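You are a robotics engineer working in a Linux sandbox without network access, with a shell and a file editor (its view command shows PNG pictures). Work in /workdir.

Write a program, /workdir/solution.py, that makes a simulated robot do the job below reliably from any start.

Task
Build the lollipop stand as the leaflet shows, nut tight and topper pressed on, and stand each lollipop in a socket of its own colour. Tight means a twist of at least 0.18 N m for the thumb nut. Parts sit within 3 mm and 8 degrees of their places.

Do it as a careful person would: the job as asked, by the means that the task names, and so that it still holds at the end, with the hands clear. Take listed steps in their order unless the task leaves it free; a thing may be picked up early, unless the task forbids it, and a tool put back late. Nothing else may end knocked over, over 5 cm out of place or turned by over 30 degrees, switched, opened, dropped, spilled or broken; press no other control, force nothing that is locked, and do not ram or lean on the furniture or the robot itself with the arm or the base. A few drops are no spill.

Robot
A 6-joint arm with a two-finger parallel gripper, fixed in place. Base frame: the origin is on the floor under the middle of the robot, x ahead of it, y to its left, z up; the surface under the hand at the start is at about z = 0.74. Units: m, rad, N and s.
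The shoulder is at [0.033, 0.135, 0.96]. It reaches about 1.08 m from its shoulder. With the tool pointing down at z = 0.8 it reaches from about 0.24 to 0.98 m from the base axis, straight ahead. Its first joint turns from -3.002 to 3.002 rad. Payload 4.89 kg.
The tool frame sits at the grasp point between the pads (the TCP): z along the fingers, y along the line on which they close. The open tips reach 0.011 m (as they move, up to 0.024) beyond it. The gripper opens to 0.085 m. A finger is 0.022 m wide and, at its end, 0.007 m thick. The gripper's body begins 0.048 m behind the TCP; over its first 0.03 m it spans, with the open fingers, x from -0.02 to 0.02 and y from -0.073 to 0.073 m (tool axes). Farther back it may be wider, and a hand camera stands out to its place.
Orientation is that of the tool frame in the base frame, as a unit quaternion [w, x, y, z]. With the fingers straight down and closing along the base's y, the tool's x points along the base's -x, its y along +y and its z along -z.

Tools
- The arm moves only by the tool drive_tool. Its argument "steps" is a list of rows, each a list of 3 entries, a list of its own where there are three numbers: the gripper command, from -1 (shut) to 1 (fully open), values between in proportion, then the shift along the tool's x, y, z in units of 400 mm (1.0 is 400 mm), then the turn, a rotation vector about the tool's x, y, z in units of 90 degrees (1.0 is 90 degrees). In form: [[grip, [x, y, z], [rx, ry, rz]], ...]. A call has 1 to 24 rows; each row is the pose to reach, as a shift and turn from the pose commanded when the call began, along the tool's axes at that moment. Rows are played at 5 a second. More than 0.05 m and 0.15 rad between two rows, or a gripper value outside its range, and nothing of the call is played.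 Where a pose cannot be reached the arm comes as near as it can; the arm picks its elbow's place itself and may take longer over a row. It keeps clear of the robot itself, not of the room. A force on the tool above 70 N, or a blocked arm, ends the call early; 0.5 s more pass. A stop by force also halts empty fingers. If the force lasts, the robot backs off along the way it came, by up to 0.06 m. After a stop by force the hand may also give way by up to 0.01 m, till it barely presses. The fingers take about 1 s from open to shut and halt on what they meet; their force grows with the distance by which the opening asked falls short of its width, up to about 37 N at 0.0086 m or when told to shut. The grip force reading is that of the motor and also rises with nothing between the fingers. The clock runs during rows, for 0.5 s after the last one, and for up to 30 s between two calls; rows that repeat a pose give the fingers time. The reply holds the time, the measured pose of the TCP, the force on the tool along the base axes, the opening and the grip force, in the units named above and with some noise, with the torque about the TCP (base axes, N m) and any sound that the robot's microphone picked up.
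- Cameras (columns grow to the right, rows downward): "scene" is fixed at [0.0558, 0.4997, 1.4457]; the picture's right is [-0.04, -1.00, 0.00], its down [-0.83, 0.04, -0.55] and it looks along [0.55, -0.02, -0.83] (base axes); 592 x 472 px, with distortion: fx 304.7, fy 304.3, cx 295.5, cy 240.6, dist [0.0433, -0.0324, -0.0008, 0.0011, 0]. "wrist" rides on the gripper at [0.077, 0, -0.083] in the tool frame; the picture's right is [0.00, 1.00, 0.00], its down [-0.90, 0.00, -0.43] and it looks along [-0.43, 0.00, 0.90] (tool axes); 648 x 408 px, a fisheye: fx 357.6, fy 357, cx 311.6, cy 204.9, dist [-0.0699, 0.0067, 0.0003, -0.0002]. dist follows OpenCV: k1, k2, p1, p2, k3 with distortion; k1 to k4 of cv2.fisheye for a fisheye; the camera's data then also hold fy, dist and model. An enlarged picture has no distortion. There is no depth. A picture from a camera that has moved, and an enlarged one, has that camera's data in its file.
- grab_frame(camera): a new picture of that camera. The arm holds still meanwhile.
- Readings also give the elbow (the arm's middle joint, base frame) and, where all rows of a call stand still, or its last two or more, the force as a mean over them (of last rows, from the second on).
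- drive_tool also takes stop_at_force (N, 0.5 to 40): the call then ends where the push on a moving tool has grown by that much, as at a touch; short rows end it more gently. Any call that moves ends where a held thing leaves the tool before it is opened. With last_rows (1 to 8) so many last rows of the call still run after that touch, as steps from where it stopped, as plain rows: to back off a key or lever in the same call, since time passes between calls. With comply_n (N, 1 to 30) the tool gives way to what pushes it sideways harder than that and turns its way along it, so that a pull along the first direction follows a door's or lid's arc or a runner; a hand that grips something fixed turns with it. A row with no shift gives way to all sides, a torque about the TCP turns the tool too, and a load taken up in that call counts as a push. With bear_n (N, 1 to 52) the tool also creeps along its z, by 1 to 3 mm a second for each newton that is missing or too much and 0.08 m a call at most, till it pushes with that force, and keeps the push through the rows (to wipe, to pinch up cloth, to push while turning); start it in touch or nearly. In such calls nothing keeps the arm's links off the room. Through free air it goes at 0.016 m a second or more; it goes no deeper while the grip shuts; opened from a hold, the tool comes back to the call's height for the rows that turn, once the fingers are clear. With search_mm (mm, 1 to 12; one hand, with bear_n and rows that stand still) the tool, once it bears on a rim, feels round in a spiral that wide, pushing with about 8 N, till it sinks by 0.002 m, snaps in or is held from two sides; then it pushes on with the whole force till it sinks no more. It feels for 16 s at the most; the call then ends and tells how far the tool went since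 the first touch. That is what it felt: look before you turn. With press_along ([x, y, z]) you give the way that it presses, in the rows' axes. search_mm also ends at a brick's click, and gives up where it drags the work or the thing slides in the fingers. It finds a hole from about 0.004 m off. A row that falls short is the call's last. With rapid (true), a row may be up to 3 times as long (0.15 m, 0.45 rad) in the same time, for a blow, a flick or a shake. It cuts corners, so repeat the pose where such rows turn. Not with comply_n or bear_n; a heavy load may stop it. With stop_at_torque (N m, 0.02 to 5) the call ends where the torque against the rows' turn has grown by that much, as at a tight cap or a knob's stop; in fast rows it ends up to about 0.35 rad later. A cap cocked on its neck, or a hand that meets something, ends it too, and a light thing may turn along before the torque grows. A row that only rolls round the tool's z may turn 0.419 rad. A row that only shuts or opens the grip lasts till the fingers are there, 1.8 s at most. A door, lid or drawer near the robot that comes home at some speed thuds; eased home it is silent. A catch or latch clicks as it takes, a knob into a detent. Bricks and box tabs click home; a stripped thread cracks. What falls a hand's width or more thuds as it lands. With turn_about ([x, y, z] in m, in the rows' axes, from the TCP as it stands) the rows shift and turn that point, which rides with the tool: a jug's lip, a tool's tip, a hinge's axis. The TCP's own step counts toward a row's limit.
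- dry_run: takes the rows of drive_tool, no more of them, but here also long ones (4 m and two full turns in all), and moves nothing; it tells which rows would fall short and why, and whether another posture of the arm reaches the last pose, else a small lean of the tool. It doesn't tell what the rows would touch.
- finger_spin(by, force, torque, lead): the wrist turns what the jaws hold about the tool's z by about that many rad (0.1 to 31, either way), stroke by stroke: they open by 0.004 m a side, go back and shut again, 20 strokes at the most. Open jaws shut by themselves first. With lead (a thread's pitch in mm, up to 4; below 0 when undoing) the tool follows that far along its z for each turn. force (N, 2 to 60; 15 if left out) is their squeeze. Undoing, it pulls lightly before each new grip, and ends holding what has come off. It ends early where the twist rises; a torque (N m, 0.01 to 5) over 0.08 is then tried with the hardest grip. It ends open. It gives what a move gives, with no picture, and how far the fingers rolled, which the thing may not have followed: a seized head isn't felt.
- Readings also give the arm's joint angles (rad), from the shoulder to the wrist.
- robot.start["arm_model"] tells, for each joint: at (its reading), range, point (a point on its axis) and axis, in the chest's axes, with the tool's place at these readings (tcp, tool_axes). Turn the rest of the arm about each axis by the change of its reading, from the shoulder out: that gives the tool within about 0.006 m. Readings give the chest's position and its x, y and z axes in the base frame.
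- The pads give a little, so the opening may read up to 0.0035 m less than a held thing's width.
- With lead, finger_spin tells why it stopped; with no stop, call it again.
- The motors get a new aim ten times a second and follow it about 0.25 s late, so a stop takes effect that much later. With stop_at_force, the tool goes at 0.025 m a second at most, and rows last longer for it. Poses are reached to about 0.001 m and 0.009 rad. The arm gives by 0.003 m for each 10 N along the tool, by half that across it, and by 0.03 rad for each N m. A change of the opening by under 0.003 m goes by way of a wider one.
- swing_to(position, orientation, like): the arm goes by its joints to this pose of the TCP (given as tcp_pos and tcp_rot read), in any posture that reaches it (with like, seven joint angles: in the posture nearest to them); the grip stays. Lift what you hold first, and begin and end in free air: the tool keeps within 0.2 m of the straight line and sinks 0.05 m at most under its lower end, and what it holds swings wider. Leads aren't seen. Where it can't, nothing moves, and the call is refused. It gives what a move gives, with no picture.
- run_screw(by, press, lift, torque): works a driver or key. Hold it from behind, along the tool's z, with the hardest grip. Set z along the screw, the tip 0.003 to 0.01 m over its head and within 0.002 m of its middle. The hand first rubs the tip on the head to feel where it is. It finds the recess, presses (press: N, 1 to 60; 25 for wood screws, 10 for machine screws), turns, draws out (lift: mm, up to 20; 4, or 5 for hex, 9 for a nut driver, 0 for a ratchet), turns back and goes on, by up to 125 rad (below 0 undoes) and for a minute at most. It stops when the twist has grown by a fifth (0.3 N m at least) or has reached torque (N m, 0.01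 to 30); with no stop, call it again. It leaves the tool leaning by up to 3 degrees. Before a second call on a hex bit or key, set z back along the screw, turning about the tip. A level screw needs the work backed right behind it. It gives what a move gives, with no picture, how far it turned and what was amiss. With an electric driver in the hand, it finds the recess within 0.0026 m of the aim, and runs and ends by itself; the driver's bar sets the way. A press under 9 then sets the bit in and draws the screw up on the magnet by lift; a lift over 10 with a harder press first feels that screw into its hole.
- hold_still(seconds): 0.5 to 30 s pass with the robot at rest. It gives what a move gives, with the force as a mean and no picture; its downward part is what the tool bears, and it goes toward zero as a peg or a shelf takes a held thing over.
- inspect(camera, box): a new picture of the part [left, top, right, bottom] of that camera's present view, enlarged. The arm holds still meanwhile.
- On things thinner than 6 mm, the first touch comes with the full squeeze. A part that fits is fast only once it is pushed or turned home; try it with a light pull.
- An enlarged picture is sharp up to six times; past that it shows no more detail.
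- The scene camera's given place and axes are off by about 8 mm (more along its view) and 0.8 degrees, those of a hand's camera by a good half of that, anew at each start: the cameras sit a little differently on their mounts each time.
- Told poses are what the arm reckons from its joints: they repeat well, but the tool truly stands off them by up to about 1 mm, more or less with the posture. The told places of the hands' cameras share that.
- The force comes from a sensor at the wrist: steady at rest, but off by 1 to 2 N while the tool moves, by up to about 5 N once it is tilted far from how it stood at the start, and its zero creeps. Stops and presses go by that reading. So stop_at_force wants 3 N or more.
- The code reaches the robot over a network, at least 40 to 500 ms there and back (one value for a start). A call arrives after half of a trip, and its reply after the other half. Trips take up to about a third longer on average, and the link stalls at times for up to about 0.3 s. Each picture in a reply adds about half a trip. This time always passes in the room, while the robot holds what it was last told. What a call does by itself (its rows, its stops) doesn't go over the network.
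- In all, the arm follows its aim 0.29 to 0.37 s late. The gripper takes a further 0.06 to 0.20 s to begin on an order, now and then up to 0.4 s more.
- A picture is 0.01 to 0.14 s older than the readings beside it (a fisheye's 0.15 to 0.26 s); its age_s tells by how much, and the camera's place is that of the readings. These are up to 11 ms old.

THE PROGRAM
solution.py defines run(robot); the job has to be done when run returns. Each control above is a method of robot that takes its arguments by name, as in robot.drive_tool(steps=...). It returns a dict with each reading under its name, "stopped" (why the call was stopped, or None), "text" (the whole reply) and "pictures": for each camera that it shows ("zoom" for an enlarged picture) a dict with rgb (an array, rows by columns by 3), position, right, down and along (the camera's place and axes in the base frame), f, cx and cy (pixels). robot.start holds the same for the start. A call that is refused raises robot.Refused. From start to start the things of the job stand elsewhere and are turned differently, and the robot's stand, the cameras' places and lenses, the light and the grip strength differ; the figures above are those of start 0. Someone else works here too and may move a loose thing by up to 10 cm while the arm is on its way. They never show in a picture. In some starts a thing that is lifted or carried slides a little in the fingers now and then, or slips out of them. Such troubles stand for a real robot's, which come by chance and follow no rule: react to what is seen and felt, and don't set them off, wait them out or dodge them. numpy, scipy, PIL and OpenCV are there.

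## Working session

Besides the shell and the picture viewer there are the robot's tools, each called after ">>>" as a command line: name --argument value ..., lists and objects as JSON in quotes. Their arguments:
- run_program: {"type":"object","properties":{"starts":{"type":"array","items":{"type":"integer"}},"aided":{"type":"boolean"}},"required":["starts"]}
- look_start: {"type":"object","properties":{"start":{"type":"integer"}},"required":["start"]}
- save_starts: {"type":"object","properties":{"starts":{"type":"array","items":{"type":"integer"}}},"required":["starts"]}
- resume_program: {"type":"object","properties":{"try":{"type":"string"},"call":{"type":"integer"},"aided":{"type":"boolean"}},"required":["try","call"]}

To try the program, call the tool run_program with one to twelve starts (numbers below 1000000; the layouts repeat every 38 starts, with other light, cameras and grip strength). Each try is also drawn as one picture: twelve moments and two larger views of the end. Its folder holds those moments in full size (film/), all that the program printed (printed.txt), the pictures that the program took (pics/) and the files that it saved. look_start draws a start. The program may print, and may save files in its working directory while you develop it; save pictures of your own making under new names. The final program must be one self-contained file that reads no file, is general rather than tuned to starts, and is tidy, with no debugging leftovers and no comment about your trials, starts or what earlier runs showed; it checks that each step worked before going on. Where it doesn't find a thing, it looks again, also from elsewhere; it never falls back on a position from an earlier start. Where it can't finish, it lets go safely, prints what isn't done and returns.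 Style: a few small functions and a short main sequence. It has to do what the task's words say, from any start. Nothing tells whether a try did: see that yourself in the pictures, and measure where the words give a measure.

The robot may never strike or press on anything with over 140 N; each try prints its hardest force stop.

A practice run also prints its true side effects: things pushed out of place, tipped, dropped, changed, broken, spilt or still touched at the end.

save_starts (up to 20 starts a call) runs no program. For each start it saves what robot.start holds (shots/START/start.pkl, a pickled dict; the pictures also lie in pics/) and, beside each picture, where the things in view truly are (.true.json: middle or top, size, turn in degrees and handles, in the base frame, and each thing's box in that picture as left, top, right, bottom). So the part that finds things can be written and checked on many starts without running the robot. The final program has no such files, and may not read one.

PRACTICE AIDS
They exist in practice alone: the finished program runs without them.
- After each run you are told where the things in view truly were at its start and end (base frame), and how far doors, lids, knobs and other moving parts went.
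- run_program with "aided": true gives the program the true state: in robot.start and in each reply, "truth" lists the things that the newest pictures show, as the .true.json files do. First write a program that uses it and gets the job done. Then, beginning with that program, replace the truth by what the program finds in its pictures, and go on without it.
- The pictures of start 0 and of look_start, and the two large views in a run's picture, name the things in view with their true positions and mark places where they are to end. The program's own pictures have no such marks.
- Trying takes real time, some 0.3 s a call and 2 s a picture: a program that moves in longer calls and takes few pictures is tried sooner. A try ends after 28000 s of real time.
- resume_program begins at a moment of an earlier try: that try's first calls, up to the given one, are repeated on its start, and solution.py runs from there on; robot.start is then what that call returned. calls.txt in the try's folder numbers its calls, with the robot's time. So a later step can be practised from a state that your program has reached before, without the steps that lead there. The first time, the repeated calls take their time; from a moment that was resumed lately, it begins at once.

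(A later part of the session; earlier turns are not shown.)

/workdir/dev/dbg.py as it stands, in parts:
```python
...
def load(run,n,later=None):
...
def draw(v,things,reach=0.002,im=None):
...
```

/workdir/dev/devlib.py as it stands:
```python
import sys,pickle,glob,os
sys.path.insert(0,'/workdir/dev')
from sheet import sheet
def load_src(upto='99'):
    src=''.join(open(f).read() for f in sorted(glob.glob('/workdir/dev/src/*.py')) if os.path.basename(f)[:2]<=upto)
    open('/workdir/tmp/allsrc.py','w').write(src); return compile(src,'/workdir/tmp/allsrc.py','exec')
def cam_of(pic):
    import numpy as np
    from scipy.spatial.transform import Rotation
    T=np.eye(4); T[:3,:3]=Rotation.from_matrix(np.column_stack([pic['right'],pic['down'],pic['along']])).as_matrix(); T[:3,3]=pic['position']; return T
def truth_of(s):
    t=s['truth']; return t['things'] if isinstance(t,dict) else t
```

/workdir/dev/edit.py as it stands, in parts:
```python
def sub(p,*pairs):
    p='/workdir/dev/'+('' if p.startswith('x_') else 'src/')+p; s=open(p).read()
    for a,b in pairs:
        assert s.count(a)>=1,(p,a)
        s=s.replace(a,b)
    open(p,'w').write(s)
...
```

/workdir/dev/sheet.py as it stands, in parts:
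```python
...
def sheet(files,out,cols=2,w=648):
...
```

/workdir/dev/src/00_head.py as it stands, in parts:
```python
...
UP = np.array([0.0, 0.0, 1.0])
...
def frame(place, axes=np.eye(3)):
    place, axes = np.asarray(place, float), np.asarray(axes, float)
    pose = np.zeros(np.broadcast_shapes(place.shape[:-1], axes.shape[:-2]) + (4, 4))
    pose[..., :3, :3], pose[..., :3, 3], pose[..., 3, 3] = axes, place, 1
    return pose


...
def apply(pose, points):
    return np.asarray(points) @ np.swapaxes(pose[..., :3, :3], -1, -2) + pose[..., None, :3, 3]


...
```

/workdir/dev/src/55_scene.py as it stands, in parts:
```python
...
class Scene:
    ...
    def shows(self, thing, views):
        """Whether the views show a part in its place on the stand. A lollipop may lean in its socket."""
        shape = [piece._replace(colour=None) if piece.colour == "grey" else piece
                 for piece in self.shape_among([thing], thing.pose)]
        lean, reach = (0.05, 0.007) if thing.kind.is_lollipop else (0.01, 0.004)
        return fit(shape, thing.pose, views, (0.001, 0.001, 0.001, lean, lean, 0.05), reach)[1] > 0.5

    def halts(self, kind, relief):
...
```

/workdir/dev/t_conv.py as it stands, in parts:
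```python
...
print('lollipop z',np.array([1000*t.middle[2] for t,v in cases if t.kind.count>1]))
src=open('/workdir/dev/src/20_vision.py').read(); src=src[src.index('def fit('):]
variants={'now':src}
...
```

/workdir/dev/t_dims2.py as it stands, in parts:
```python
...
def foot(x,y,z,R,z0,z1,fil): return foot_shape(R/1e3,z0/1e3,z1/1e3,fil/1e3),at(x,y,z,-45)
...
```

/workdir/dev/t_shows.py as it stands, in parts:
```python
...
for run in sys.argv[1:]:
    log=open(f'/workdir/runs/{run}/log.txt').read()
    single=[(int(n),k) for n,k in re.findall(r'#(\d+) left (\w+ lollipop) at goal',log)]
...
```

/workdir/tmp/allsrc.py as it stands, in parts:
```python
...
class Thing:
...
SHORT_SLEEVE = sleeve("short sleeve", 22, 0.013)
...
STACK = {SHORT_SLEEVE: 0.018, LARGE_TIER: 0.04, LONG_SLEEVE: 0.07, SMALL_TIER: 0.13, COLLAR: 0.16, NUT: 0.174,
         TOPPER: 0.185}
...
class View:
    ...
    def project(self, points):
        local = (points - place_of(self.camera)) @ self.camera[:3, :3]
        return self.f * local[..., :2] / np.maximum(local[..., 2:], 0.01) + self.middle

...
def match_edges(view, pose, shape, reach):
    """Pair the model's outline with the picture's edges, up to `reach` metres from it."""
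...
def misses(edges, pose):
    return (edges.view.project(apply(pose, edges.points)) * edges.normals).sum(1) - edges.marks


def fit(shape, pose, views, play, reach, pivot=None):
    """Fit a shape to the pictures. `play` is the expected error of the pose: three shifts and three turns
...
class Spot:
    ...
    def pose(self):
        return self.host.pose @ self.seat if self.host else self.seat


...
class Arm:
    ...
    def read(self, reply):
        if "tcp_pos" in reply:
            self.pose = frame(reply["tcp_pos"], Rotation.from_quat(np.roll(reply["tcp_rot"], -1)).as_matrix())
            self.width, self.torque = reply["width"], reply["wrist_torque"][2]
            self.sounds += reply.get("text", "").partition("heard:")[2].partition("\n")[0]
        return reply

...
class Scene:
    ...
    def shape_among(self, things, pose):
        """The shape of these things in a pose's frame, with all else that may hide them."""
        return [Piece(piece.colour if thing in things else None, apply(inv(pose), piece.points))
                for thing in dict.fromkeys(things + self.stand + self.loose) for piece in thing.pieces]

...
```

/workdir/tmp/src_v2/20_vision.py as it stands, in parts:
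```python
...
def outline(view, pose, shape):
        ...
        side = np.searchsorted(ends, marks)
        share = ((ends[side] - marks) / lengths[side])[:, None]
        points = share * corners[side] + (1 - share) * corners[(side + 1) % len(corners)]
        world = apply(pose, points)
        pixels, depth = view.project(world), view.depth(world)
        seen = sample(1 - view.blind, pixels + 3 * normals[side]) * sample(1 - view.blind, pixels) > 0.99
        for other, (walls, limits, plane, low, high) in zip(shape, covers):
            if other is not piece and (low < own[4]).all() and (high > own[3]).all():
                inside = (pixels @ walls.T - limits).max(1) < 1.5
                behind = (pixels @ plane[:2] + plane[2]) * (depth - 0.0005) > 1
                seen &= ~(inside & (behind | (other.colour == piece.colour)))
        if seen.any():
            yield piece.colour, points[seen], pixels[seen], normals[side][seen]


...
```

```bash
cd /workdir/dev; time python3 t_shows.py 015_start0 015_start5
```

```text
015_start0 single [0.61, 0.75, 0.75, 0.69, 0.94, 0.89, 0.73, 0.78, 0.83, 0.74] neg [0.0, 0.04, 0.04, 0.05]
  review 40 [] neg [0.0, 0.0, 0.0, 0.0, 0.0, 0.0, 0.2, 0.08, 0.07, 0.0]
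  review 53 [] neg [0.0, 0.0, 0.0, 0.0, 0.0, 0.0, 0.17, 0.12, 0.04, 0.0]
  review 58 [] neg [0.0, 0.0, 0.0, 0.0, 0.0, 0.0, 0.08, 0.2, 0.05, 0.0]
  review 103 [0.0, 0.0, 0.0, 0.0, 0.0] neg [0.0, 0.08, 0.24, 0.09, 0.0]
  review 140 [0.0, 0.0, 0.0, 0.0, 0.0, 0.0, 0.68, 0.32, 0.52, 0.57] neg []
015_start5 single [0.79, 0.89, 0.62, 0.7, 0.68, 0.62, 0.75, 0.64, 0.89, 0.67] neg [0.04, 0.04, 0.07, 0.07]
  review 41 [] neg [0.0, 0.0, 0.0, 0.0, 0.0, 0.0, 0.0, 0.06, 0.07, 0.0]
  review 119 [0.0, 0.0, 0.0, 0.0, 0.0, 0.04, 0.82, 0.14, 0.74] neg [0.14]
  review 133 [0.0, 0.0, 0.0, 0.0, 0.0, 0.04, 0.82, 0.11, 0.84] neg [0.0]
  review 147 [0.0, 0.0, 0.0, 0.0, 0.0, 0.04, 0.82, 0.15, 0.88, 0.46] neg []
real	0m26.891s
user	0m26.785s
sys	0m0.275s
```

```bash
cd /workdir/dev; cat > t_s2.py <<'EOF'
from dbg import *
run,n=sys.argv[1],int(sys.argv[2])
sc=load(run,n)[1]; views=[load(run,m)[2] for m in range(n-4,n+1)]
ims=[]
for v in views:
    im=draw(v,[])
    row=[]
    for t in sc.stand:
        if not t.kind.is_lollipop: continue
        shape=[p._replace(colour=None) if p.colour=="grey" else p for p in sc.shape_among([t],t.pose)]
        e=match_edges(v,t.pose,shape,0.007); p=v.project(apply(t.pose,e.points)); m=abs(misses(e,t.pose))
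        row.append((len(p),int(e.clear.sum())))
        for q,c,x in zip(p,e.clear,m): cv2.circle(im,tuple((q*8).round().astype(int)),10,(0,255,0) if c and x<1.2 else (0,255,255) if c else (0,0,255),-1,cv2.LINE_AA,3)
    print(row)
    ims.append(im)
sheet(ims,'/workdir/tmp/a.png',3,600)
EOF
python3 t_s2.py 015_start0 140
```

```text
[(0, 0), (0, 0), (1, 1), (0, 0), (0, 0), (0, 0), (0, 0), (6, 6), (7, 7), (3, 3)]
[(0, 0), (0, 0), (0, 0), (0, 0), (0, 0), (0, 0), (41, 32), (0, 0), (0, 0), (15, 15)]
[(0, 0), (0, 0), (0, 0), (0, 0), (0, 0), (0, 0), (0, 0), (0, 0), (0, 0), (0, 0)]
[(0, 0), (0, 0), (0, 0), (0, 0), (1, 0), (0, 0), (3, 3), (0, 0), (2, 2), (0, 0)]
[(0, 0), (0, 0), (0, 0), (0, 0), (0, 0), (0, 0), (0, 0), (22, 14), (9, 9), (8, 3)]
```

View /workdir/tmp/a.png

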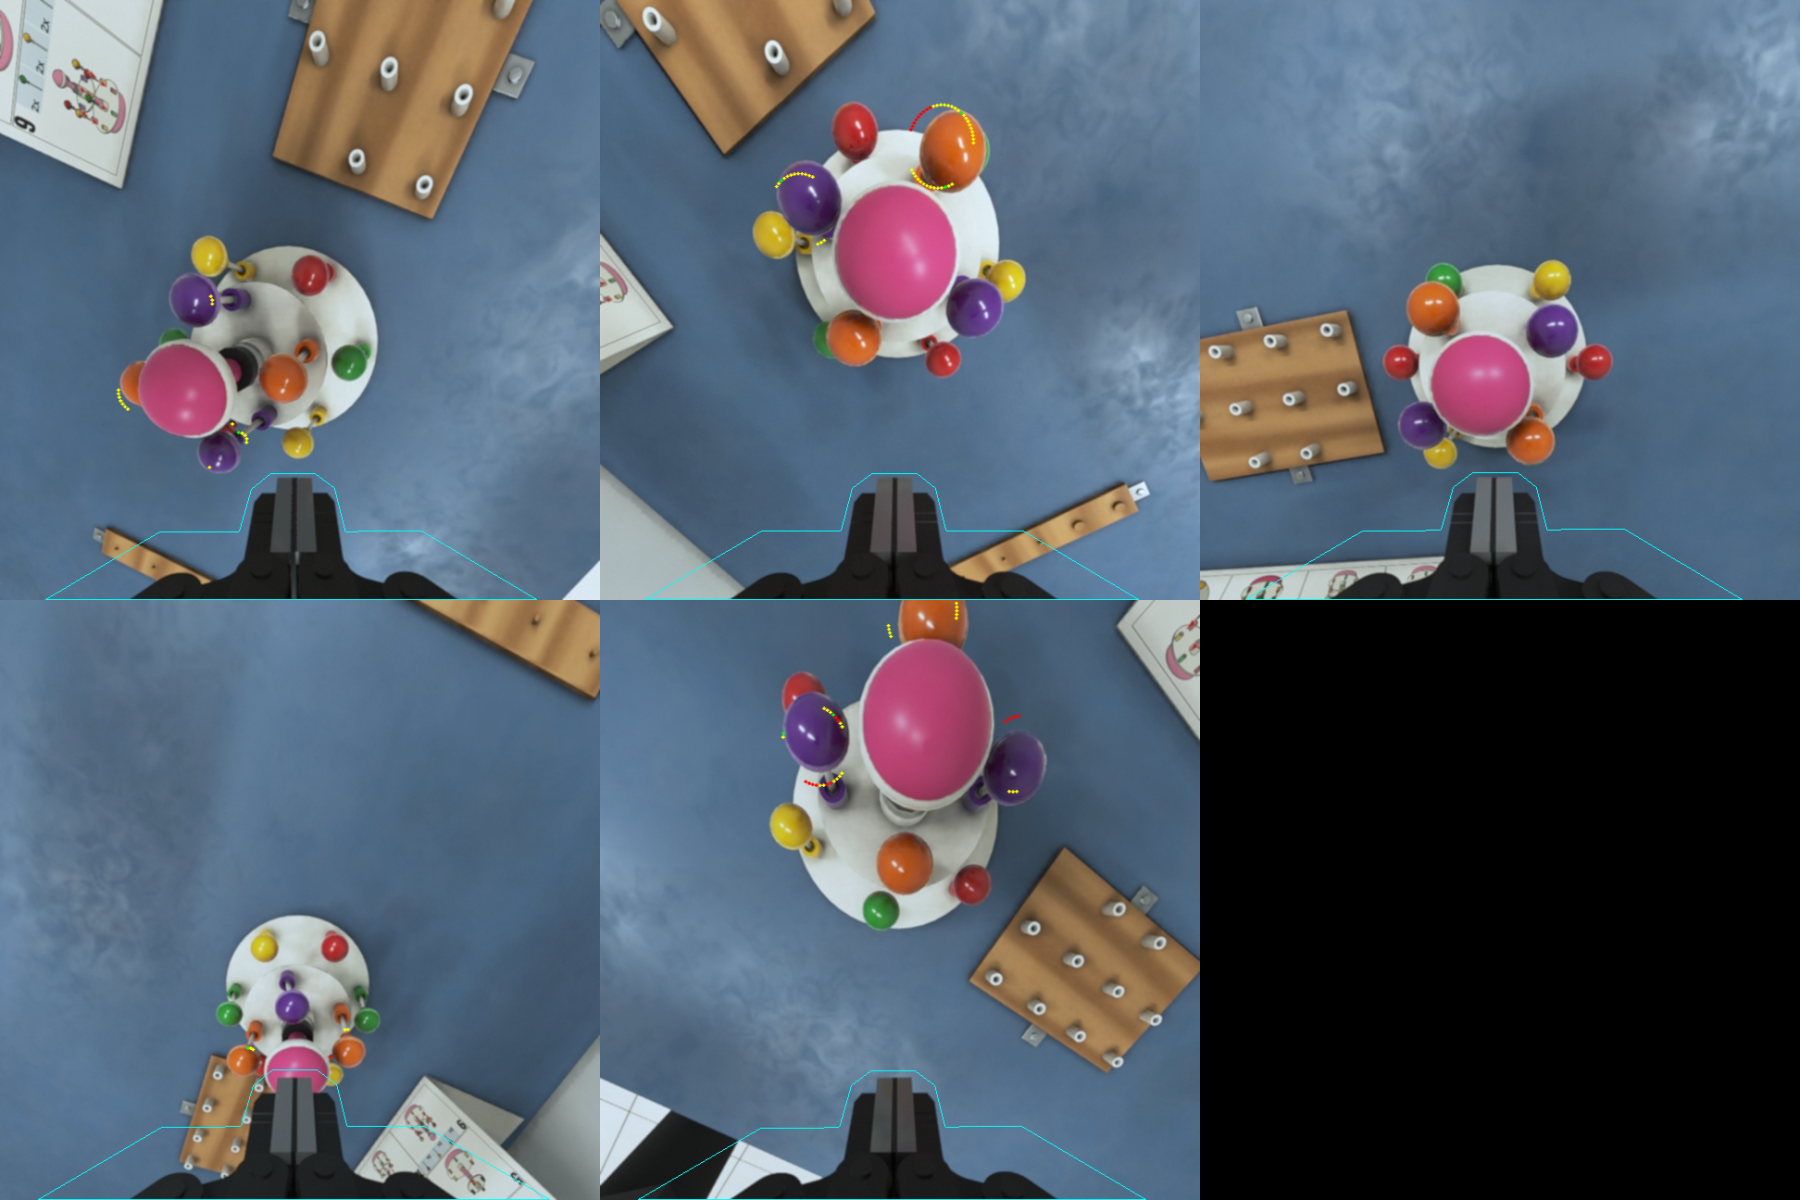

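```bash
cd /workdir/dev; cat edit.py | head -20; python3 - <<'EOF'
from edit import *
sub('20_vision.py',("""                inside = (pixels @ walls.T - limits).max(1) < 1.5
                behind = (pixels @ plane[:2] + plane[2]) * (depth - 0.0005) > 1
                seen &= ~(inside & (behind | (other.colour == piece.colour)))
""","""                outside = (pixels @ walls.T - limits).max(1)
                behind = (pixels @ plane[:2] + plane[2]) * (depth - 0.0005) > 1
                seen &= outside > 0.05 if other.colour == piece.colour else (outside > 1.5) | ~behind
"""))
EOF
python3 t_shows.py 015_start0 015_start5 015_start1 015_start2 015_start35; cat t_sight.py; cat t_hold.py
```

```text
def sub(p,*pairs):
    p='/workdir/dev/'+('' if p.startswith('x_') else 'src/')+p; s=open(p).read()
    for a,b in pairs:
        assert s.count(a)>=1,(p,a)
        s=s.replace(a,b)
    open(p,'w').write(s)
def cut(p,start,end,new):
    p='/workdir/dev/'+('' if p.startswith('x_') else 'src/')+p; s=open(p).read(); a=s.index(start); b=s.index(end,a+1) if end else len(s)
    open(p,'w').write(s[:a]+new+s[b:])
015_start0 single [0.47, 0.75, 0.63, 0.7, 0.91, 0.76, 0.64, 0.73, 0.77, 0.71] neg [0.0, 0.0, 0.02, 0.04]
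  review 40 [] neg [0.05, 0.05, 0.07, 0.03, 0.07, 0.05, 0.05, 0.06, 0.06, 0.03]
  review 53 [] neg [0.03, 0.08, 0.08, 0.05, 0.08, 0.06, 0.03, 0.06, 0.05, 0.05]
  review 58 [] neg [0.03, 0.04, 0.07, 0.05, 0.04, 0.05, 0.05, 0.05, 0.06, 0.04]
  review 103 [0.71, 0.86, 0.71, 0.76, 0.92] neg [0.05, 0.05, 0.07, 0.06, 0.07]
  review 140 [0.83, 0.86, 0.65, 0.53, 0.81, 0.52, 0.77, 0.49, 0.75, 0.49] neg []
015_start5 single [0.88, 0.83, 0.7, 0.68, 0.57, 0.5, 0.68, 0.64, 0.73, 0.6] neg [0.0, 0.03, 0.05, 0.09]
  review 41 [] neg [0.01, 0.02, 0.06, 0.08, 0.05, 0.05, 0.03, 0.04, 0.05, 0.02]
  review 119 [0.8, 0.69, 0.7, 0.6, 0.74, 0.56, 0.68, 0.56, 0.68] neg [0.05]
  review 133 [0.85, 0.79, 0.7, 0.7, 0.82, 0.66, 0.75, 0.62, 0.79] neg [0.04]
  review 147 [0.62, 0.8, 0.72, 0.64, 0.78, 0.55, 0.65, 0.6, 0.74, 0.34] neg []
015_start1 single [0.69, 0.76, 0.92, 0.87, 0.77, 0.77, 0.71, 0.79] neg [0.02, 0.04, 0.05, 0.06]
  review 45 [] neg [0.06, 0.08, 0.04, 0.04, 0.07, 0.01, 0.03, 0.05, 0.06, 0.02]
  review 70 [0.76, 0.77, 0.85, 0.68, 0.09] neg [0.05, 0.05, 0.05, 0.07, 0.02]
  review 76 [0.72, 0.8, 0.88, 0.69, 0.07] neg [0.05, 0.03, 0.05, 0.06, 0.04]
  review 82 [0.61, 0.78, 0.89, 0.69, 0.08] neg [0.05, 0.03, 0.04, 0.05, 0.03]
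  review 88 [0.59, 0.74, 0.85, 0.68, 0.09] neg [0.05, 0.02, 0.05, 0.06, 0.03]
015_start2 single [0.57] neg [0.0, 0.0, 0.0, 0.03]
  review 41 [] neg [0.05, 0.07, 0.03, 0.08, 0.05, 0.06, 0.05, 0.04, 0.04, 0.05]
015_start35 single [0.59, 0.86, 0.69, 0.74, 0.56, 0.88, 0.92, 0.68] neg [0.0, 0.0, 0.0, 0.04]
  review 41 [] neg [0.07, 0.05, 0.07, 0.04, 0.07, 0.05, 0.05, 0.03, 0.06, 0.04]
  review 52 [] neg [0.07, 0.07, 0.04, 0.02, 0.05, 0.07, 0.05, 0.04, 0.04, 0.05]
  review 87 [0.87, 0.56, 0.79, 0.73] neg [0.06, 0.04, 0.04, 0.03, 0.03, 0.05]
  review 113 [0.85, 0.55, 0.84, 0.82, 0.81, 0.99, 0.64] neg [0.04, 0.05, 0.06]
  review 149 [0.71, 0.55, 0.82, 0.92, 0.77, 0.96, 0.58, 0.67] neg [0.04, 0.06]
from dbg import *
run,kind=sys.argv[1],KINDS[sys.argv[2]]
for n in map(int,sys.argv[3:]):
    arm,sc,v=load(run,n,max(n,13))
    print(n,[((1000*t.middle).round().astype(int).tolist(),int(np.degrees(tilt_of(t.pose))),round(t.score,2)) for t in sorted(sightings(v,kind),key=lambda t:-t.score)[:3]])
from dbg import *
run=sys.argv[1]; ims=[]
for n in map(int,sys.argv[2:]):
    arm,sc,v=load(run,n)
    if arm.held:
        k=arm.held.kind; b=arm.held.pose
        try: arm.look=lambda box:v; measure_hold(arm)
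        except Trouble as t: print(t)
        h=arm.held; print(n,k.name,round(h.score,2),'moved',1000*(h.pose[:3,3]-b[:3,3]),'grip',1000*along(h.pose,k.grip),'turn',np.degrees(rotvec_of(h.pose[:3,:3]@b[:3,:3].T)))
        th=[Thing(k,arm.pose@h.pose)]
    else:
        th=[]
        for t in sc.loose:
            if v.shows(t.middle) and v.depth(t.middle)<0.25:
                s=refit(t,[sc.unhidden(v,t)],0.008); print(n,t.kind.name,round(s.score,2),1000*(s.middle-t.middle),np.degrees(tilt_of(s.pose)).round(1)); th.append(s)
    im=draw(v,th); cv2.putText(im,str(n),(5,25),0,.8,(0,0,255),2); ims.append(im)
sheet(ims,'/workdir/tmp/a.png',3,540)
```

```bash
cd /workdir/dev; ls; cat t_tipall.py; cat > t_shows2.py <<'EOF'
from dbg import *
import re
def score(sc,t,views):
    shape=sc.shape_among([t],t.pose)
    return round(fit(shape,t.pose,views,(0.001,0.001,0.001,.01,.01,0.05),.004)[1],2)
for run in sys.argv[1:]:
    log=open(f'/workdir/runs/{run}/log.txt').read()
    single=[(int(n),k) for n,k in re.findall(r'#(\d+) left ([\w ]+) at goal',log) if 'lolli' not in k]
    out=[]
    for n,k in single:
        arm,sc,v=load(run,n,n+1); t=[t for t in sc.stand if t.kind.name==k][-1]
        kinds=list(STACK); i=kinds.index(t.kind)
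        nxt=Thing(kinds[i+1],sc.foot.pose@frame(STACK[kinds[i+1]]*UP)) if i+1<len(kinds) else None
        out.append((k[:7],score(sc,t,[v]),nxt and score(sc,nxt,[v])))
    print(run,out)
    # survey views: nothing on the post
    arm,sc,v=load(run,5,13); views=[load(run,m,13)[2] for m in range(1,6)]
    print('   bare',score(sc,Thing(SHORT_SLEEVE,sc.foot.pose@frame(0.018*UP)),views))
EOF
python3 t_shows2.py 015_start0 015_start5 015_start1 015_start2 015_start35
```

```text
build.sh
colors.py
dbg.py
devlib.py
edit.py
lg.sh
ortho_scene.py
p2.py
probe_head.py
probe_kin.py
probe_lib.py
sheet.py
src
t_cal.py
t_cal2.py
t_cmd.py
t_conv.py
t_det.py
t_dims.py
t_dims2.py
t_foot.py
t_hand.py
t_hold.py
t_plan.py
t_post.py
t_raw.py
t_reach.py
t_s2.py
t_shows.py
t_sight.py
t_tip2.py
t_tipall.py
t_tips.py
t_x.py
x_debug.py
x_probe.py
x_survey.py
from dbg import *
import os
res=[]
for run in sys.argv[1:]:
  for d in sorted(glob.glob(f'/workdir/runs/{run}*')):
    r=os.path.basename(d); last=None
    for f in sorted(glob.glob(d+'/shots/*.pkl')):
        n=int(f[-7:-4]); h=pickle.load(open(f,'rb'))['held']
        if not h or 'lollipop' not in h[0][0]: last=None; continue
        arm,sc,v=load(r+'/',n) if 0 else load(r,n)
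        if last is not None: arm.held=last
        b=arm.held.pose; arm.look=lambda box:v
        try: measure_hold(arm)
        except Trouble as t: print(r,n,t)
        m=1000*(arm.held.pose[:3,3]-b[:3,3]); res.append((last is not None,np.linalg.norm(m[:3])))
        if np.linalg.norm(m)>2.0: print(f'{r}:{n}','again' if last is not None else 'first',m,round(arm.held.score,2),'lean',np.degrees(np.arctan2(-b[0,2],-b[2,2])).round())
        last=arm.held
res=np.array(res); print(len(res),[np.percentile(res[res[:,0]==k,1],[50,80,95]).round(2).tolist() for k in (0,1)])
015_start0 [('short s', 0.84, 0.01), ('large t', 0.87, 0.0), ('long sl', 0.86, 0.04), ('small t', 0.77, 0.19), ('collar', 0.91, 0.05), ('topper', 0.9, None)]
   bare 0.07
015_start5 [('short s', 0.92, 0.02), ('large t', 0.88, 0.01), ('long sl', 0.95, 0.06), ('small t', 0.96, 0.2), ('collar', 0.94, 0.01), ('thumb n', 0.73, 0.04), ('topper', 0.87, None)]
   bare 0.21
015_start1 [('short s', 0.91, 0.0), ('large t', 0.9, 0.02), ('long sl', 0.91, 0.07), ('small t', 0.99, 0.19), ('collar', 0.98, 0.0), ('thumb n', 0.72, 0.02), ('topper', 0.88, None)]
   bare 0.23
015_start2 [('short s', 0.99, 0.01), ('large t', 0.88, 0.0), ('long sl', 0.77, 0.09), ('small t', 0.8, 0.22), ('collar', 0.95, 0.0), ('thumb n', 0.59, 0.06), ('topper', 0.74, None)]
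   bare 0.3
015_start35 [('short s', 0.92, 0.0), ('large t', 0.84, 0.0), ('long sl', 0.98, 0.04), ('small t', 0.89, 0.18), ('collar', 0.79, 0.04), ('thumb n', 0.69, 0.01), ('topper', 0.94, None)]
   bare 0.08
```

```bash
cd /workdir/dev; python3 - <<'EOF'
from edit import *
sub('55_scene.py',("""        lean, reach = (0.05, 0.007) if thing.kind.is_lollipop else (0.01, 0.004)
        return fit(shape, thing.pose, views, (0.001, 0.001, 0.001, lean, lean, 0.05), reach)[1] > 0.5
""","""        lean, reach, enough = (0.05, 0.007, 0.25) if thing.kind.is_lollipop else (0.01, 0.004, 0.45)
        return fit(shape, thing.pose, views, (0.001, 0.001, 0.001, lean, lean, 0.05), reach)[1] > enough
"""))
EOF
time python3 t_tipall.py 015; ./build.sh dev/x_debug.py 2>&1 | tail -2; cd ..; dev/build.sh dev/x_debug.py; wc -l solution.py; cat dev/lg.sh
```

```text
015_start0:109 first [-0.9  0.2 -2.6] 0.99 lean 100.0
015_start0:129 first [ 0.1  0.2 -3.8] 0.79 lean 80.0
015_start1:18 first [-1.   0.2 -2. ] 0.94 lean 80.0
015_start1:150 first [-0.2 -0.8 -2.3] 0.9 lean 80.0
015_start35:77 first [ 0.9 -0.1 -2.7] 0.79 lean 90.0
015_start35:98 again [ 1.9 -0.  -1.9] 0.95 lean 30.0
015_start35:106 again [ 2.6 -1.  -2.4] 0.8 lean 30.0
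015_start35:116 first [ 1.5  0.6 -1.7] 0.79 lean 90.0
015_start35:117 again [-3.  -6.3  2.2] 0.79 lean 88.0
015_start35:121 again [-1.9 -7.8 -0.5] 0.88 lean 50.0
015_start5:76 again [ 0.5 -1.1 -3.3] 0.82 lean 79.0
015_start5:91 first [-0.1  0.1  2.5] 0.83 lean 90.0
015_start5:99 first [ 0.1 -0.1 -2.3] 0.95 lean 80.0
015_start5:107 first [-0.9 -0.  -1.8] 0.81 lean 120.0
015_start5:108 again [0.  1.8 1. ] 0.88 lean 122.0
015_start5:122 again [ 2.1 -2.1 -1. ] 0.87 lean 91.0
015_start5:135 first [-0.3 -0.1 -2.1] 0.84 lean 80.0
140 [[1.04, 1.66, 2.53], [0.73, 1.14, 3.35]]
1892 solution.py
1892 solution.py
1892 solution.py
#!/bin/bash
# lg.sh RUN 'from pattern' [n]
sed -n "/$2/,\$p" /workdir/runs/$1/log.txt | sed -e 's/drive_tool STOP stopped in row \([0-9]*\): the force on the tool changed.*got/STOP row \1/' -e 's/ lollipop/-l/g' -e 's/array//g' -e 's/  */ /g' -e 's/\[ /[/g' -e 's/\.[0-9]\] /] /' | cut -c1-170 | head -${3:-60}
real	0m11.624s
user	0m11.255s
sys	0m0.385s
```

>>> run_program --starts '[1,2,35,29,6]'

```text
start 1: the program ran to its end; ended at 1476 s after 590 calls; force stops 0; side effects: none; picture: runs/023_start1/film.png
truly, at the start (base frame, m): stand foot middle [0.453, 0.401, 0.837], turned 125.0 degrees; large tier middle [0.301, 0.565, 0.755], turned 17.0 degrees; small tier middle [0.618, 0.821, 0.755], turned 8.0 degrees; short sleeve middle [0.137, 0.658, 0.751], turned 99.0 degrees; long sleeve middle [0.227, 0.875, 0.77], turned 177.0 degrees; collar middle [0.166, 0.856, 0.744], turned 34.0 degrees; lollipop middle [0.806, 0.402, 0.748], turned -123.0 degrees; lollipop middle [0.495, 0.625, 0.748], turned 100.0 degrees; lollipop middle [0.728, 0.378, 0.756], turned -174.0 degrees; lollipop middle [0.752, 0.509, 0.748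], turned 11.0 degrees; lollipop middle [0.863, 0.372, 0.748], turned -166.0 degrees; lollipop middle [0.609, 0.23, 0.748], turned 2.0 degrees; lollipop middle [0.536, 0.292, 0.748], turned -94.0 degrees; lollipop middle [0.59, 0.543, 0.748], turned 134.0 degrees; lollipop middle [0.612, 0.467, 0.748], turned -10.0 degrees; lollipop middle [0.737, 0.213, 0.754], turned 124.0 degrees
truly, at the end (base frame, m): large tier middle [0.453, 0.401, 0.795], turned -58.0 degrees; small tier middle [0.453, 0.401, 0.884], turned -60.0 degrees; collar middle [0.452, 0.401, 0.903], turned -31.0 degrees; lollipop middle [0.49, 0.337, 0.832], turned -14.0 degrees; lollipop middle [0.376, 0.401, 0.832], turned 87.0 degrees; lollipop middle [0.486, 0.466, 0.832], turned -3.0 degrees; lollipop middle [0.415, 0.464, 0.832], turned 28.0 degrees; lollipop middle [0.531, 0.406, 0.832], turned -54.0 degrees; lollipop middle [0.418, 0.333, 0.832], turned 158.0 degrees; lollipop middle [0.493, 0.388, 0.921], turned -136.0 degrees; lollipop middle [0.466, 0.441, 0.921], turned -25.0 degrees; lollipop middle [0.412, 0.414, 0.921], turned 77.0 degrees; lollipop middle [0.441, 0.356, 0.921], turned 135.0 degrees; thumb nut middle [0.453, 0.401, 0.914], turned 102.0 degrees; ball topper middle [0.453, 0.401, 0.963], turned 139.0 degrees

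start 2: the program ran to its end; ended at 5047 s after 2820 calls; force stops 0; side effects: none; picture: runs/023_start2/film.png
truly, at the start (base frame, m): stand foot middle [0.449, 0.306, 0.837], turned 63.0 degrees; large tier middle [0.249, 0.492, 0.755], turned -72.0 degrees; small tier middle [0.431, 0.654, 0.755], turned 158.0 degrees; short sleeve middle [0.078, 0.553, 0.751], turned 127.0 degrees; long sleeve middle [0.175, 0.756, 0.753], turned 45.0 degrees; collar middle [0.507, 0.574, 0.744], turned 155.0 degrees; lollipop middle [0.633, 0.078, 0.748], turned -72.0 degrees; lollipop middle [0.638, 0.341, 0.752], turned 121.0 degrees; lollipop middle [0.475, 0.146, 0.748], turned -34.0 degrees; lollipop middle [0.595, 0.237, 0.756], turned -56.0 degrees; lollipop middle [0.603, 0.626, 0.748], turned 12.0 degrees; lollipop middle [0.723, 0.203, 0.756], turned -51.0 degrees; lollipop middle [0.739, 0.287, 0.752], turned 134.0 degrees; lollipop middle [0.571, 0.416, 0.748], turned 40.0 degrees; lollipop middle [0.514, 0.488, 0.748], turned 167.0 degrees; lollipop middle [0.823, 0.124, 0.748], turned -162.0 degrees
truly, at the end (base frame, m): stand foot middle [0.449, 0.305, 0.837], turned 62.0 degrees; large tier middle [0.449, 0.305, 0.795], turned -123.0 degrees; small tier middle [0.449, 0.305, 0.884], turned -123.0 degrees; long sleeve middle [0.449, 0.306, 0.84], turned -19.0 degrees; collar middle [0.449, 0.305, 0.903], turned 118.0 degrees; lollipop middle [0.494, 0.37, 0.832], turned -8.0 degrees; lollipop middle [0.638, 0.341, 0.752], turned 121.0 degrees; lollipop middle [0.372, 0.307, 0.832], turned 102.0 degrees; lollipop middle [0.407, 0.245, 0.832], turned 143.0 degrees; lollipop middle [0.385, 0.515, 0.748], turned 146.0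 degrees; lollipop middle [0.527, 0.304, 0.832], turned -89.0 degrees; lollipop middle [0.456, 0.264, 0.921], turned -168.0 degrees; lollipop middle [0.491, 0.318, 0.921], turned -118.0 degrees; lollipop middle [0.44, 0.349, 0.921], turned -7.0 degrees; lollipop middle [0.515, 0.094, 0.748], turned -169.0 degrees; thumb nut middle [0.449, 0.305, 0.914], turned -44.0 degrees
Not done: the stand is not in sight. Still to place: green lollipop, yellow lollipop, red lollipop, orange lollipop

start 35: the program ran to its end; ended at 4303 s after 2071 calls; force stops 0; side effects: none; picture: runs/023_start35/film.png
truly, at the start (base frame, m): stand foot middle [0.445, 0.339, 0.837], turned 149.0 degrees; large tier middle [0.236, 0.485, 0.755], turned -91.0 degrees; small tier middle [0.723, 0.671, 0.755], turned 39.0 degrees; short sleeve middle [0.192, 0.738, 0.755], turned 98.0 degrees; long sleeve middle [0.378, 0.788, 0.753], turned 48.0 degrees; collar middle [0.511, 0.654, 0.744], turned -21.0 degrees; lollipop middle [0.918, 0.244, 0.748], turned -114.0 degrees; lollipop middle [0.653, 0.501, 0.748], turned 17.0 degrees; lollipop middle [0.681, 0.346, 0.756], turned -22.0 degrees; lollipop middle [0.817, 0.39, 0.748], turned 94.0 degrees; lollipop middle [0.616, 0.591, 0.748], turned -22.0 degrees; lollipop middle [0.878, 0.141, 0.748], turned -69.0 degrees; lollipop middle [0.801, 0.298, 0.756], turned -133.0 degrees; lollipop middle [0.623, 0.138, 0.748], turned 99.0 degrees; lollipop middle [0.448, 0.545, 0.748], turned -91.0 degrees; lollipop middle [0.729, 0.265, 0.756], turned 9.0 degrees
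truly, at the end (base frame, m): stand foot middle [0.445, 0.34, 0.837], turned 149.0 degrees; large tier middle [0.445, 0.34, 0.795], turned 146.0 degrees; small tier middle [0.445, 0.34, 0.884], turned -35.0 degrees; long sleeve middle [0.444, 0.34, 0.84], turned 75.0 degrees; collar middle [0.445, 0.34, 0.903], turned -62.0 degrees; lollipop middle [0.507, 0.3, 0.831], turned -110.0 degrees; lollipop middle [0.377, 0.304, 0.832], turned 100.0 degrees; lollipop middle [0.437, 0.261, 0.832], turned 179.0 degrees; lollipop middle [0.383, 0.38, 0.832], turned 81.0 degrees; lollipop middle [0.512, 0.37, 0.831], turned -32.0 degrees; lollipop middle [0.45, 0.419, 0.832], turned -19.0 degrees; lollipop middle [0.486, 0.345, 0.921], turned -101.0 degrees; lollipop middle [0.45, 0.298, 0.921], turned -159.0 degrees; lollipop middle [0.403, 0.335, 0.921], turned 95.0 degrees; lollipop middle [0.635, 0.572, 0.749], turned -170.0 degrees; thumb nut middle [0.445, 0.34, 0.914], turned -66.0 degrees
Not done: the orange lollipop slipped out of the fingers. Still to place: red lollipop, orange lollipop

start 29: the program ran to its end; ended at 1941 s after 785 calls; force stops 0; side effects: none; picture: runs/023_start29/film.png
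truly, at the start (base frame, m): stand foot middle [0.548, 0.5, 0.837], turned -72.0 degrees; large tier middle [0.371, 0.618, 0.755], turned -43.0 degrees; small tier middle [0.485, 0.825, 0.755], turned -116.0 degrees; short sleeve middle [0.182, 0.896, 0.751], turned 146.0 degrees; long sleeve middle [0.346, 0.785, 0.77], turned -75.0 degrees; collar middle [0.279, 0.891, 0.749], turned 62.0 degrees; lollipop middle [0.647, 0.176, 0.748], turned 20.0 degrees; lollipop middle [0.95, 0.353, 0.748], turned -40.0 degrees; lollipop middle [0.682, 0.568, 0.748], turned 103.0 degrees; lollipop middle [0.685, 0.223, 0.748], turned 47.0 degrees; lollipop middle [0.873, 0.343, 0.748], turned 135.0 degrees; lollipop middle [0.667, 0.326, 0.753], turned 81.0 degrees; lollipop middle [0.759, 0.499, 0.752], turned 94.0 degrees; lollipop middle [0.473, 0.394, 0.748], turned -24.0 degrees; lollipop middle [0.738, 0.726, 0.748], turned -80.0 degrees; lollipop middle [0.855, 0.435, 0.748], turned -153.0 degrees
truly, at the end (base frame, m): large tier middle [0.548, 0.499, 0.795], turned -76.0 degrees; small tier middle [0.548, 0.499, 0.884], turned -78.0 degrees; collar middle [0.547, 0.499, 0.903], turned 7.0 degrees; lollipop middle [0.568, 0.427, 0.832], turned -151.0 degrees; lollipop middle [0.477, 0.518, 0.832], turned 60.0 degrees; lollipop middle [0.493, 0.449, 0.832], turned 119.0 degrees; lollipop middle [0.528, 0.574, 0.832], turned -111.0 degrees; lollipop middle [0.623, 0.478, 0.832], turned -102.0 degrees; lollipop middle [0.604, 0.555, 0.832], turned -32.0 degrees; lollipop middle [0.582, 0.476, 0.921], turned -143.0 degrees; lollipop middle [0.523, 0.465, 0.921], turned 157.0 degrees; lollipop middle [0.738, 0.726, 0.748], turned -80.0 degrees; lollipop middle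 [0.574, 0.535, 0.921], turned -4.0 degrees; thumb nut middle [0.548, 0.5, 0.914], turned 38.0 degrees; ball topper middle [0.548, 0.5, 0.963], turned -77.0 degrees
Not done: there is an empty socket for the purple lollipop. Still to place: purple lollipop

start 6: the program ran to its end; ended at 4409 s after 2421 calls; force stops 0; side effects: none; picture: runs/023_start6/film.png
truly, at the start (base frame, m): stand foot middle [0.379, 0.467, 0.837], turned -9.0 degrees; large tier middle [0.153, 0.533, 0.755], turned 49.0 degrees; small tier middle [0.513, 0.691, 0.755], turned -165.0 degrees; short sleeve middle [0.175, 0.695, 0.751], turned 7.0 degrees; long sleeve middle [0.252, 0.697, 0.77], turned -139.0 degrees; collar middle [0.004, 0.707, 0.744], turned -111.0 degrees; lollipop middle [0.643, 0.46, 0.748], turned -60.0 degrees; lollipop middle [0.518, 0.341, 0.756], turned 90.0 degrees; lollipop middle [0.774, 0.189, 0.748], turned 4.0 degrees; lollipop middle [0.568, 0.526, 0.748], turned -103.0 degrees; lollipop middle [0.459, 0.174, 0.748], turned 65.0 degrees; lollipop middle [0.544, 0.286, 0.756], turned -24.0 degrees; lollipop middle [0.707, 0.357, 0.748], turned 107.0 degrees; lollipop middle [0.761, 0.277, 0.748], turned 159.0 degrees; lollipop middle [0.547, 0.066, 0.748], turned -173.0 degrees; lollipop middle [0.435, 0.318, 0.748], turned 138.0 degrees
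truly, at the end (base frame, m): large tier middle [0.38, 0.468, 0.795], turned -14.0 degrees; small tier middle [0.379, 0.468, 0.884], turned 166.0 degrees; collar middle [0.38, 0.469, 0.903], turned -168.0 degrees; lollipop middle [0.303, 0.485, 0.832], turned 90.0 degrees; lollipop middle [0.433, 0.525, 0.832], turned -50.0 degrees; lollipop middle [0.398, 0.395, 0.832], turned 171.0 degrees; lollipop middle [0.453, 0.446, 0.832], turned -80.0 degrees; lollipop middle [0.325, 0.416, 0.832], turned 152.0 degrees; lollipop middle [0.356, 0.539, 0.832], turned 42.0 degrees; lollipop middle [0.419, 0.491, 0.921], turned -49.0 degrees; lollipop middle [0.007, 0.517, 0.748], turned -2.0 degrees; lollipop middle [0.343, 0.443, 0.921], turned 111.0 degrees; lollipop middle [0.213, 0.637, 0.748], turned 169.0 degrees; thumb nut middle [0.38, 0.468, 0.914], turned -91.0 degrees; ball topper middle [0.38, 0.468, 0.963], turned -127.0 degrees
Not done: there is an empty socket for the orange lollipop. Still to place: orange lollipop
```

```bash
cd /workdir/runs; for s in 1 29; do echo == $s; grep -E '!!|\?\?|END|twist|nut at' 023_start$s/log.txt | cut -c1-200 | head -40; done; for s in 2 35 6; do echo == $s; grep -E '!!|\?\?' 023_start$s/log.txt | cut -c15-70 | sed -e 's/[-0-9.#]\+//g' -e 's/\[.*//' -e 's/  */ /g'| sort | uniq -c | sort -rn | head -12; grep -E 'END|twist' 023_start$s/log.txt | cut -c1-200; done
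```

```text
== 1
[ 111  286.9] !! TROUBLE the fingers did not close on the collar
[ 157  394.5]   #49 left thumb nut at goal
[ 162  564.6]     finger_spin STOP the twist at the wrist rose to the torque asked for  F [-0.2, 0.1, 0.3] z 0.9318 w 0.044
[ 207  630.8]    twist False [0.0, 0.03, 0.03, 0.08, 0.07, 0.07, 0.08, 0.05, 0.07, 0.06, 0.08, 0.08, 0.09, 0.09, 0.1, 0.11, 0.1, 0.1, 0.08, 0.12, 0.14, 0.12, 0.12, 0.13, 0.15, 0.14, 0.12, 0.14, 0.13, 
[ 222  680.8]     finger_spin STOP the twist at the wrist rose to the torque asked for  F [0.1, 0.2, -0.5] z 0.9307 w 0.0444
[ 256  730.9]    twist True [0.01, 0.0, 0.02, 0.14, 0.15, 0.18, 0.17, 0.17, 0.19, 0.2, 0.19, 0.2, 0.18, 0.2, 0.23, 0.22, 0.24, 0.24, 0.21, 0.18, 0.19, 0.17, 0.17, 0.13, 0.14, 0.22, 0.21, 0.2, 0.23, 0.
[ 267  756.4]    nut at [  0.4   0.3 167.3] [0.75, 0.66]
[ 354  972.8]   ?? HOLD CHANGED red lollipop [-2.  -0.2  4.2] #85
[ 445 1171.8]   #111 ?? NOT IN SOCKET small tier -2.5
[ 445 1171.8]   ?? MISSED small tier short -0.3 raised 0.0 side [-0.3 -0.2] orange lollipop
[ 451 1182.4]   #113 ?? NOT IN SOCKET small tier -2.6
[ 451 1182.4]   ?? MISSED small tier short -0.5 raised 0.0 side [0.3 0.2] orange lollipop
[ 457 1193.1]   #115 ?? NOT IN SOCKET small tier -2.1
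[ 457 1193.1]   ?? MISSED small tier short -0.6 raised 0.0 side [0.1 0.1] orange lollipop
[ 463 1204.0]   #117 ?? NOT IN SOCKET small tier -2.7
[ 463 1204.0]   ?? MISSED small tier short -0.2 raised 0.0 side [-0.2 -0.3] orange lollipop
[ 469 1214.7]   #119 ?? NOT IN SOCKET small tier -2.9
[ 469 1214.7]   ?? MISSED small tier short -0.5 raised 0.0 side [ 0.5 -0.8] orange lollipop
[ 475 1225.5]   #121 ?? NOT IN SOCKET small tier -15.0
[ 475 1225.5]   ?? MISSED small tier short -0.6 raised 0.0 side [-0.2  0.2] orange lollipop
[ 590 1475.2] END real 1631s cpu 108s pictures 156
== 29
[ 109  280.6] !! TROUBLE the fingers did not close on the thumb nut
[ 124  315.3] !! TROUBLE the thumb nut is not where it was
[ 140  353.4] !! TROUBLE the thumb nut is not where it was
[ 172  427.8]   #59 left thumb nut at goal
[ 177  599.3]     finger_spin STOP the twist at the wrist rose to the torque asked for  F [-0.2, 0.1, -0.4] z 0.9354 w 0.0444
[ 222  667.2]    twist False [0.0, 0.03, -0.01, 0.08, 0.06, 0.06, 0.07, 0.06, 0.06, 0.06, 0.02, 0.06, 0.07, 0.07, 0.06, 0.07, 0.08, 0.12, 0.12, 0.12, 0.14, 0.14, 0.12, 0.1, 0.17, 0.14, 0.12, 0.12, 0.0
[ 237  718.0]     finger_spin STOP the twist at the wrist rose to the torque asked for  F [0.4, 0.6, 0.3] z 0.9315 w 0.0444
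[ 275  775.5]    twist True [0.0, -0.01, -0.05, 0.08, 0.11, 0.14, 0.15, 0.15, 0.14, 0.15, 0.15, 0.19, 0.15, 0.17, 0.17, 0.19, 0.16, 0.19, 0.18, 0.18, 0.18, 0.18, 0.2, 0.19, 0.19, 0.22, 0.25, 0.19, 0.2
[ 286  801.0]    nut at [  0.1   0.2 167. ] [0.72, 0.71]
[ 294  824.0] !! TROUBLE the topper slipped out of the fingers
[ 446 1178.1]   #116 ?? NOT IN SOCKET large tier -3.1
[ 446 1178.1]   ?? MISSED large tier short 0.8 raised 0.0 side [-0.5 -0.3] yellow lollipop
[ 452 1188.8]   #118 ?? NOT IN SOCKET large tier -3.4
[ 452 1188.8]   ?? MISSED large tier short -0.1 raised 0.0 side [-0.3  0.2] yellow lollipop
[ 458 1199.7]   #120 ?? NOT IN SOCKET large tier -2.8
[ 458 1199.7]   ?? MISSED large tier short -0.5 raised 0.0 side [0.3 0. ] yellow lollipop
[ 464 1210.5]   #122 ?? NOT IN SOCKET large tier -2.5
[ 464 1210.5]   ?? MISSED large tier short -0.7 raised 0.0 side [0.4 0.1] yellow lollipop
[ 470 1220.9]   #124 ?? NOT IN SOCKET large tier -2.1
[ 470 1220.9]   ?? MISSED large tier short -0.5 raised -0.0 side [-0.3  0.7] yellow lollipop
[ 476 1231.7]   #126 ?? NOT IN SOCKET large tier -3.7
[ 476 1231.7]   ?? MISSED large tier short -0.3 raised 0.0 side [-0.2 -0.3] yellow lollipop
[ 529 1348.5]   ?? MISSED large tier short 19.6 raised 0.0 side [-0.  -0.2] green lollipop
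[ 545 1381.3]   ?? HOLD CHANGED orange lollipop [-10.9  -0.3  11. ] #146
[ 548 1390.2]   ?? HOLD CHANGED orange lollipop [ 7.   7.1 -8. ] #147
[ 550 1392.8]   ?? HOLD CHANGED orange lollipop [-8.3 -0.3  8.1] #148
[ 555 1402.2]   #150 ?? NOT IN SOCKET small tier -2.4
[ 555 1402.2]   ?? MISSED small tier short -0.4 raised 0.0 side [0.2 0.3] orange lollipop
[ 561 1413.0]   #152 ?? NOT IN SOCKET small tier -2.4
[ 561 1413.0]   ?? MISSED small tier short -0.7 raised 0.0 side [0.  0.2] orange lollipop
[ 567 1423.9]   #154 ?? NOT IN SOCKET small tier -2.5
[ 567 1423.9]   ?? MISSED small tier short -0.8 raised 0.0 side [0.5 0.1] orange lollipop
[ 573 1434.7]   #156 ?? NOT IN SOCKET small tier -3.2
[ 573 1434.7]   ?? MISSED small tier short -0.5 raised 0.0 side [-0.1  0. ] orange lollipop
[ 579 1445.4]   #158 ?? NOT IN SOCKET small tier -2.9
[ 579 1445.4]   ?? MISSED small tier short -0.5 raised 0.0 side [ 0.2 -0.2] orange lollipop
[ 585 1456.3]   #160 ?? NOT IN SOCKET small tier -3.0
[ 585 1456.3]   ?? MISSED small tier short -0.6 raised 0.0 side [0.  0.1] orange lollipop
[ 591 1467.0]   #162 ?? NOT IN SOCKET small tier -2.6
[ 591 1467.0]   ?? MISSED small tier short -0.5 raised 0.0 side [-0.1  0.4] orange lollipop
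== 2
    160  ?? MISSED large tier short raised side 
    148  ?? NOT IN SOCKET large tier 
     23 !! TROUBLE the stand is not in sight
     21 !! TROUBLE the yellow lollipop does not go into its plac
      3  ?? MISSED foot short raised side 
      2 !! TROUBLE the orange lollipop was set down too often
      1 !! TROUBLE the topper met no seat
      1 !! TROUBLE the red lollipop is not where it was
      1 !! TROUBLE the red lollipop is not in sight
      1 !! TROUBLE the green lollipop is not in sight
      1  ?? RESEEN green lollipop 
[ 140  442.6]     finger_spin STOP the twist at the wrist rose to the torque asked for  F [0.4, -0.4, -0.7] z 0.9351 w 0.0452
[ 185  490.5]    twist False [-0.01, -0.01, -0.01, 0.05, 0.1, 0.08, 0.11, 0.09, 0.09, 0.09, 0.11, 0.11, 0.09, 0.11, 0.1, 0.07, 0.1, 0.08, 0.09, 0.11, 0.12, 0.12, 0.12, 0.14, 0.12, 0.11, 0.1, 0.12, 0.1
[ 200  534.5]     finger_spin STOP the twist at the wrist rose to the torque asked for  F [0.0, -0.2, -0.3] z 0.9309 w 0.0439
[ 242  579.3]    twist True [0.01, 0.04, 0.05, 0.12, 0.17, 0.17, 0.19, 0.17, 0.19, 0.18, 0.2, 0.2, 0.21, 0.2, 0.21, 0.26, 0.23, 0.19, 0.22, 0.22, 0.24, 0.2, 0.19, 0.18, 0.19, 0.19, 0.16, 0.14, 0.09, 0
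[2820 5046.8] END real 6213s cpu 429s pictures 840
== 35
     81  ?? MISSED small tier short raised side 
     80  ?? MISSED large tier short raised side 
     71  ?? NOT IN SOCKET small tier 
     55  ?? NOT IN SOCKET large tier 
     12 !! TROUBLE the orange lollipop does not go into its plac
      9 !! TROUBLE the red lollipop does not go into its place
      5  ?? HOLD CHANGED orange lollipop 
      4  ?? HOLD CHANGED red lollipop 
      2  ?? MISSED foot short raised side 
      2  ?? HOLD CHANGED purple lollipop 
      1 !! TROUBLE the yellow lollipop does not go into its plac
      1 !! TROUBLE the orange lollipop slipped out of the finger
[ 153  507.7]     finger_spin STOP the twist at the wrist rose to the torque asked for  F [-0.1, 0.0, -0.2] z 0.9365 w 0.0444
[ 198  568.4]    twist False [-0.04, -0.04, -0.05, 0.03, 0.04, 0.02, 0.03, 0.03, 0.04, 0.05, 0.06, 0.04, 0.04, 0.07, 0.07, 0.06, 0.08, 0.09, 0.04, 0.07, 0.08, 0.08, 0.09, 0.08, 0.08, 0.08, 0.05, 0.1, 
[ 213  616.6]     finger_spin STOP the twist at the wrist rose to the torque asked for  F [0.2, 0.1, -0.1] z 0.9325 w 0.0444
[ 244  658.9]    twist True [-0.03, -0.06, -0.03, 0.07, 0.12, 0.13, 0.12, 0.13, 0.12, 0.17, 0.15, 0.15, 0.13, 0.15, 0.16, 0.12, 0.19, 0.18, 0.19, 0.17, 0.21, 0.2, 0.2, 0.2, 0.21, 0.21, 0.2, 0.21, 0.25
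[2071 4303.0] END real 5100s cpu 238s pictures 581
== 6
    192  ?? MISSED small tier short raised side 
    190  ?? NOT IN SOCKET small tier 
     26 !! TROUBLE the orange lollipop does not go into its plac
      4  ?? NOT IN SOCKET large tier 
      4  ?? MISSED large tier short raised side 
      1 !! TROUBLE there is an empty socket for the orange lolli
      1 !! TROUBLE the fingers did not close on the thumb nut
      1  ?? RESEEN orange lollipop 
[ 158  483.6]     finger_spin STOP the twist at the wrist rose to the torque asked for  F [0.2, -0.1, -0.1] z 0.9367 w 0.0444
[ 203  534.6]    twist False [-0.01, 0.0, 0.0, 0.08, 0.08, 0.08, 0.1, 0.1, 0.1, 0.1, 0.09, 0.12, 0.12, 0.11, 0.11, 0.1, 0.13, 0.11, 0.12, 0.13, 0.12, 0.13, 0.11, 0.14, 0.14, 0.13, 0.13, 0.14, 0.12, 0.
[ 218  579.8]     finger_spin STOP the twist at the wrist rose to the torque asked for  F [0.4, -0.3, -0.1] z 0.9337 w 0.0448
[ 248  614.0]    twist True [-0.02, -0.02, -0.01, 0.12, 0.15, 0.16, 0.18, 0.19, 0.17, 0.17, 0.19, 0.19, 0.18, 0.23, 0.18, 0.2, 0.2, 0.22, 0.23, 0.21, 0.23, 0.19, 0.2, 0.19, 0.17, 0.1, 0.16, 0.24, 0.01
[2421 4409.0] END real 5509s cpu 280s pictures 703
```

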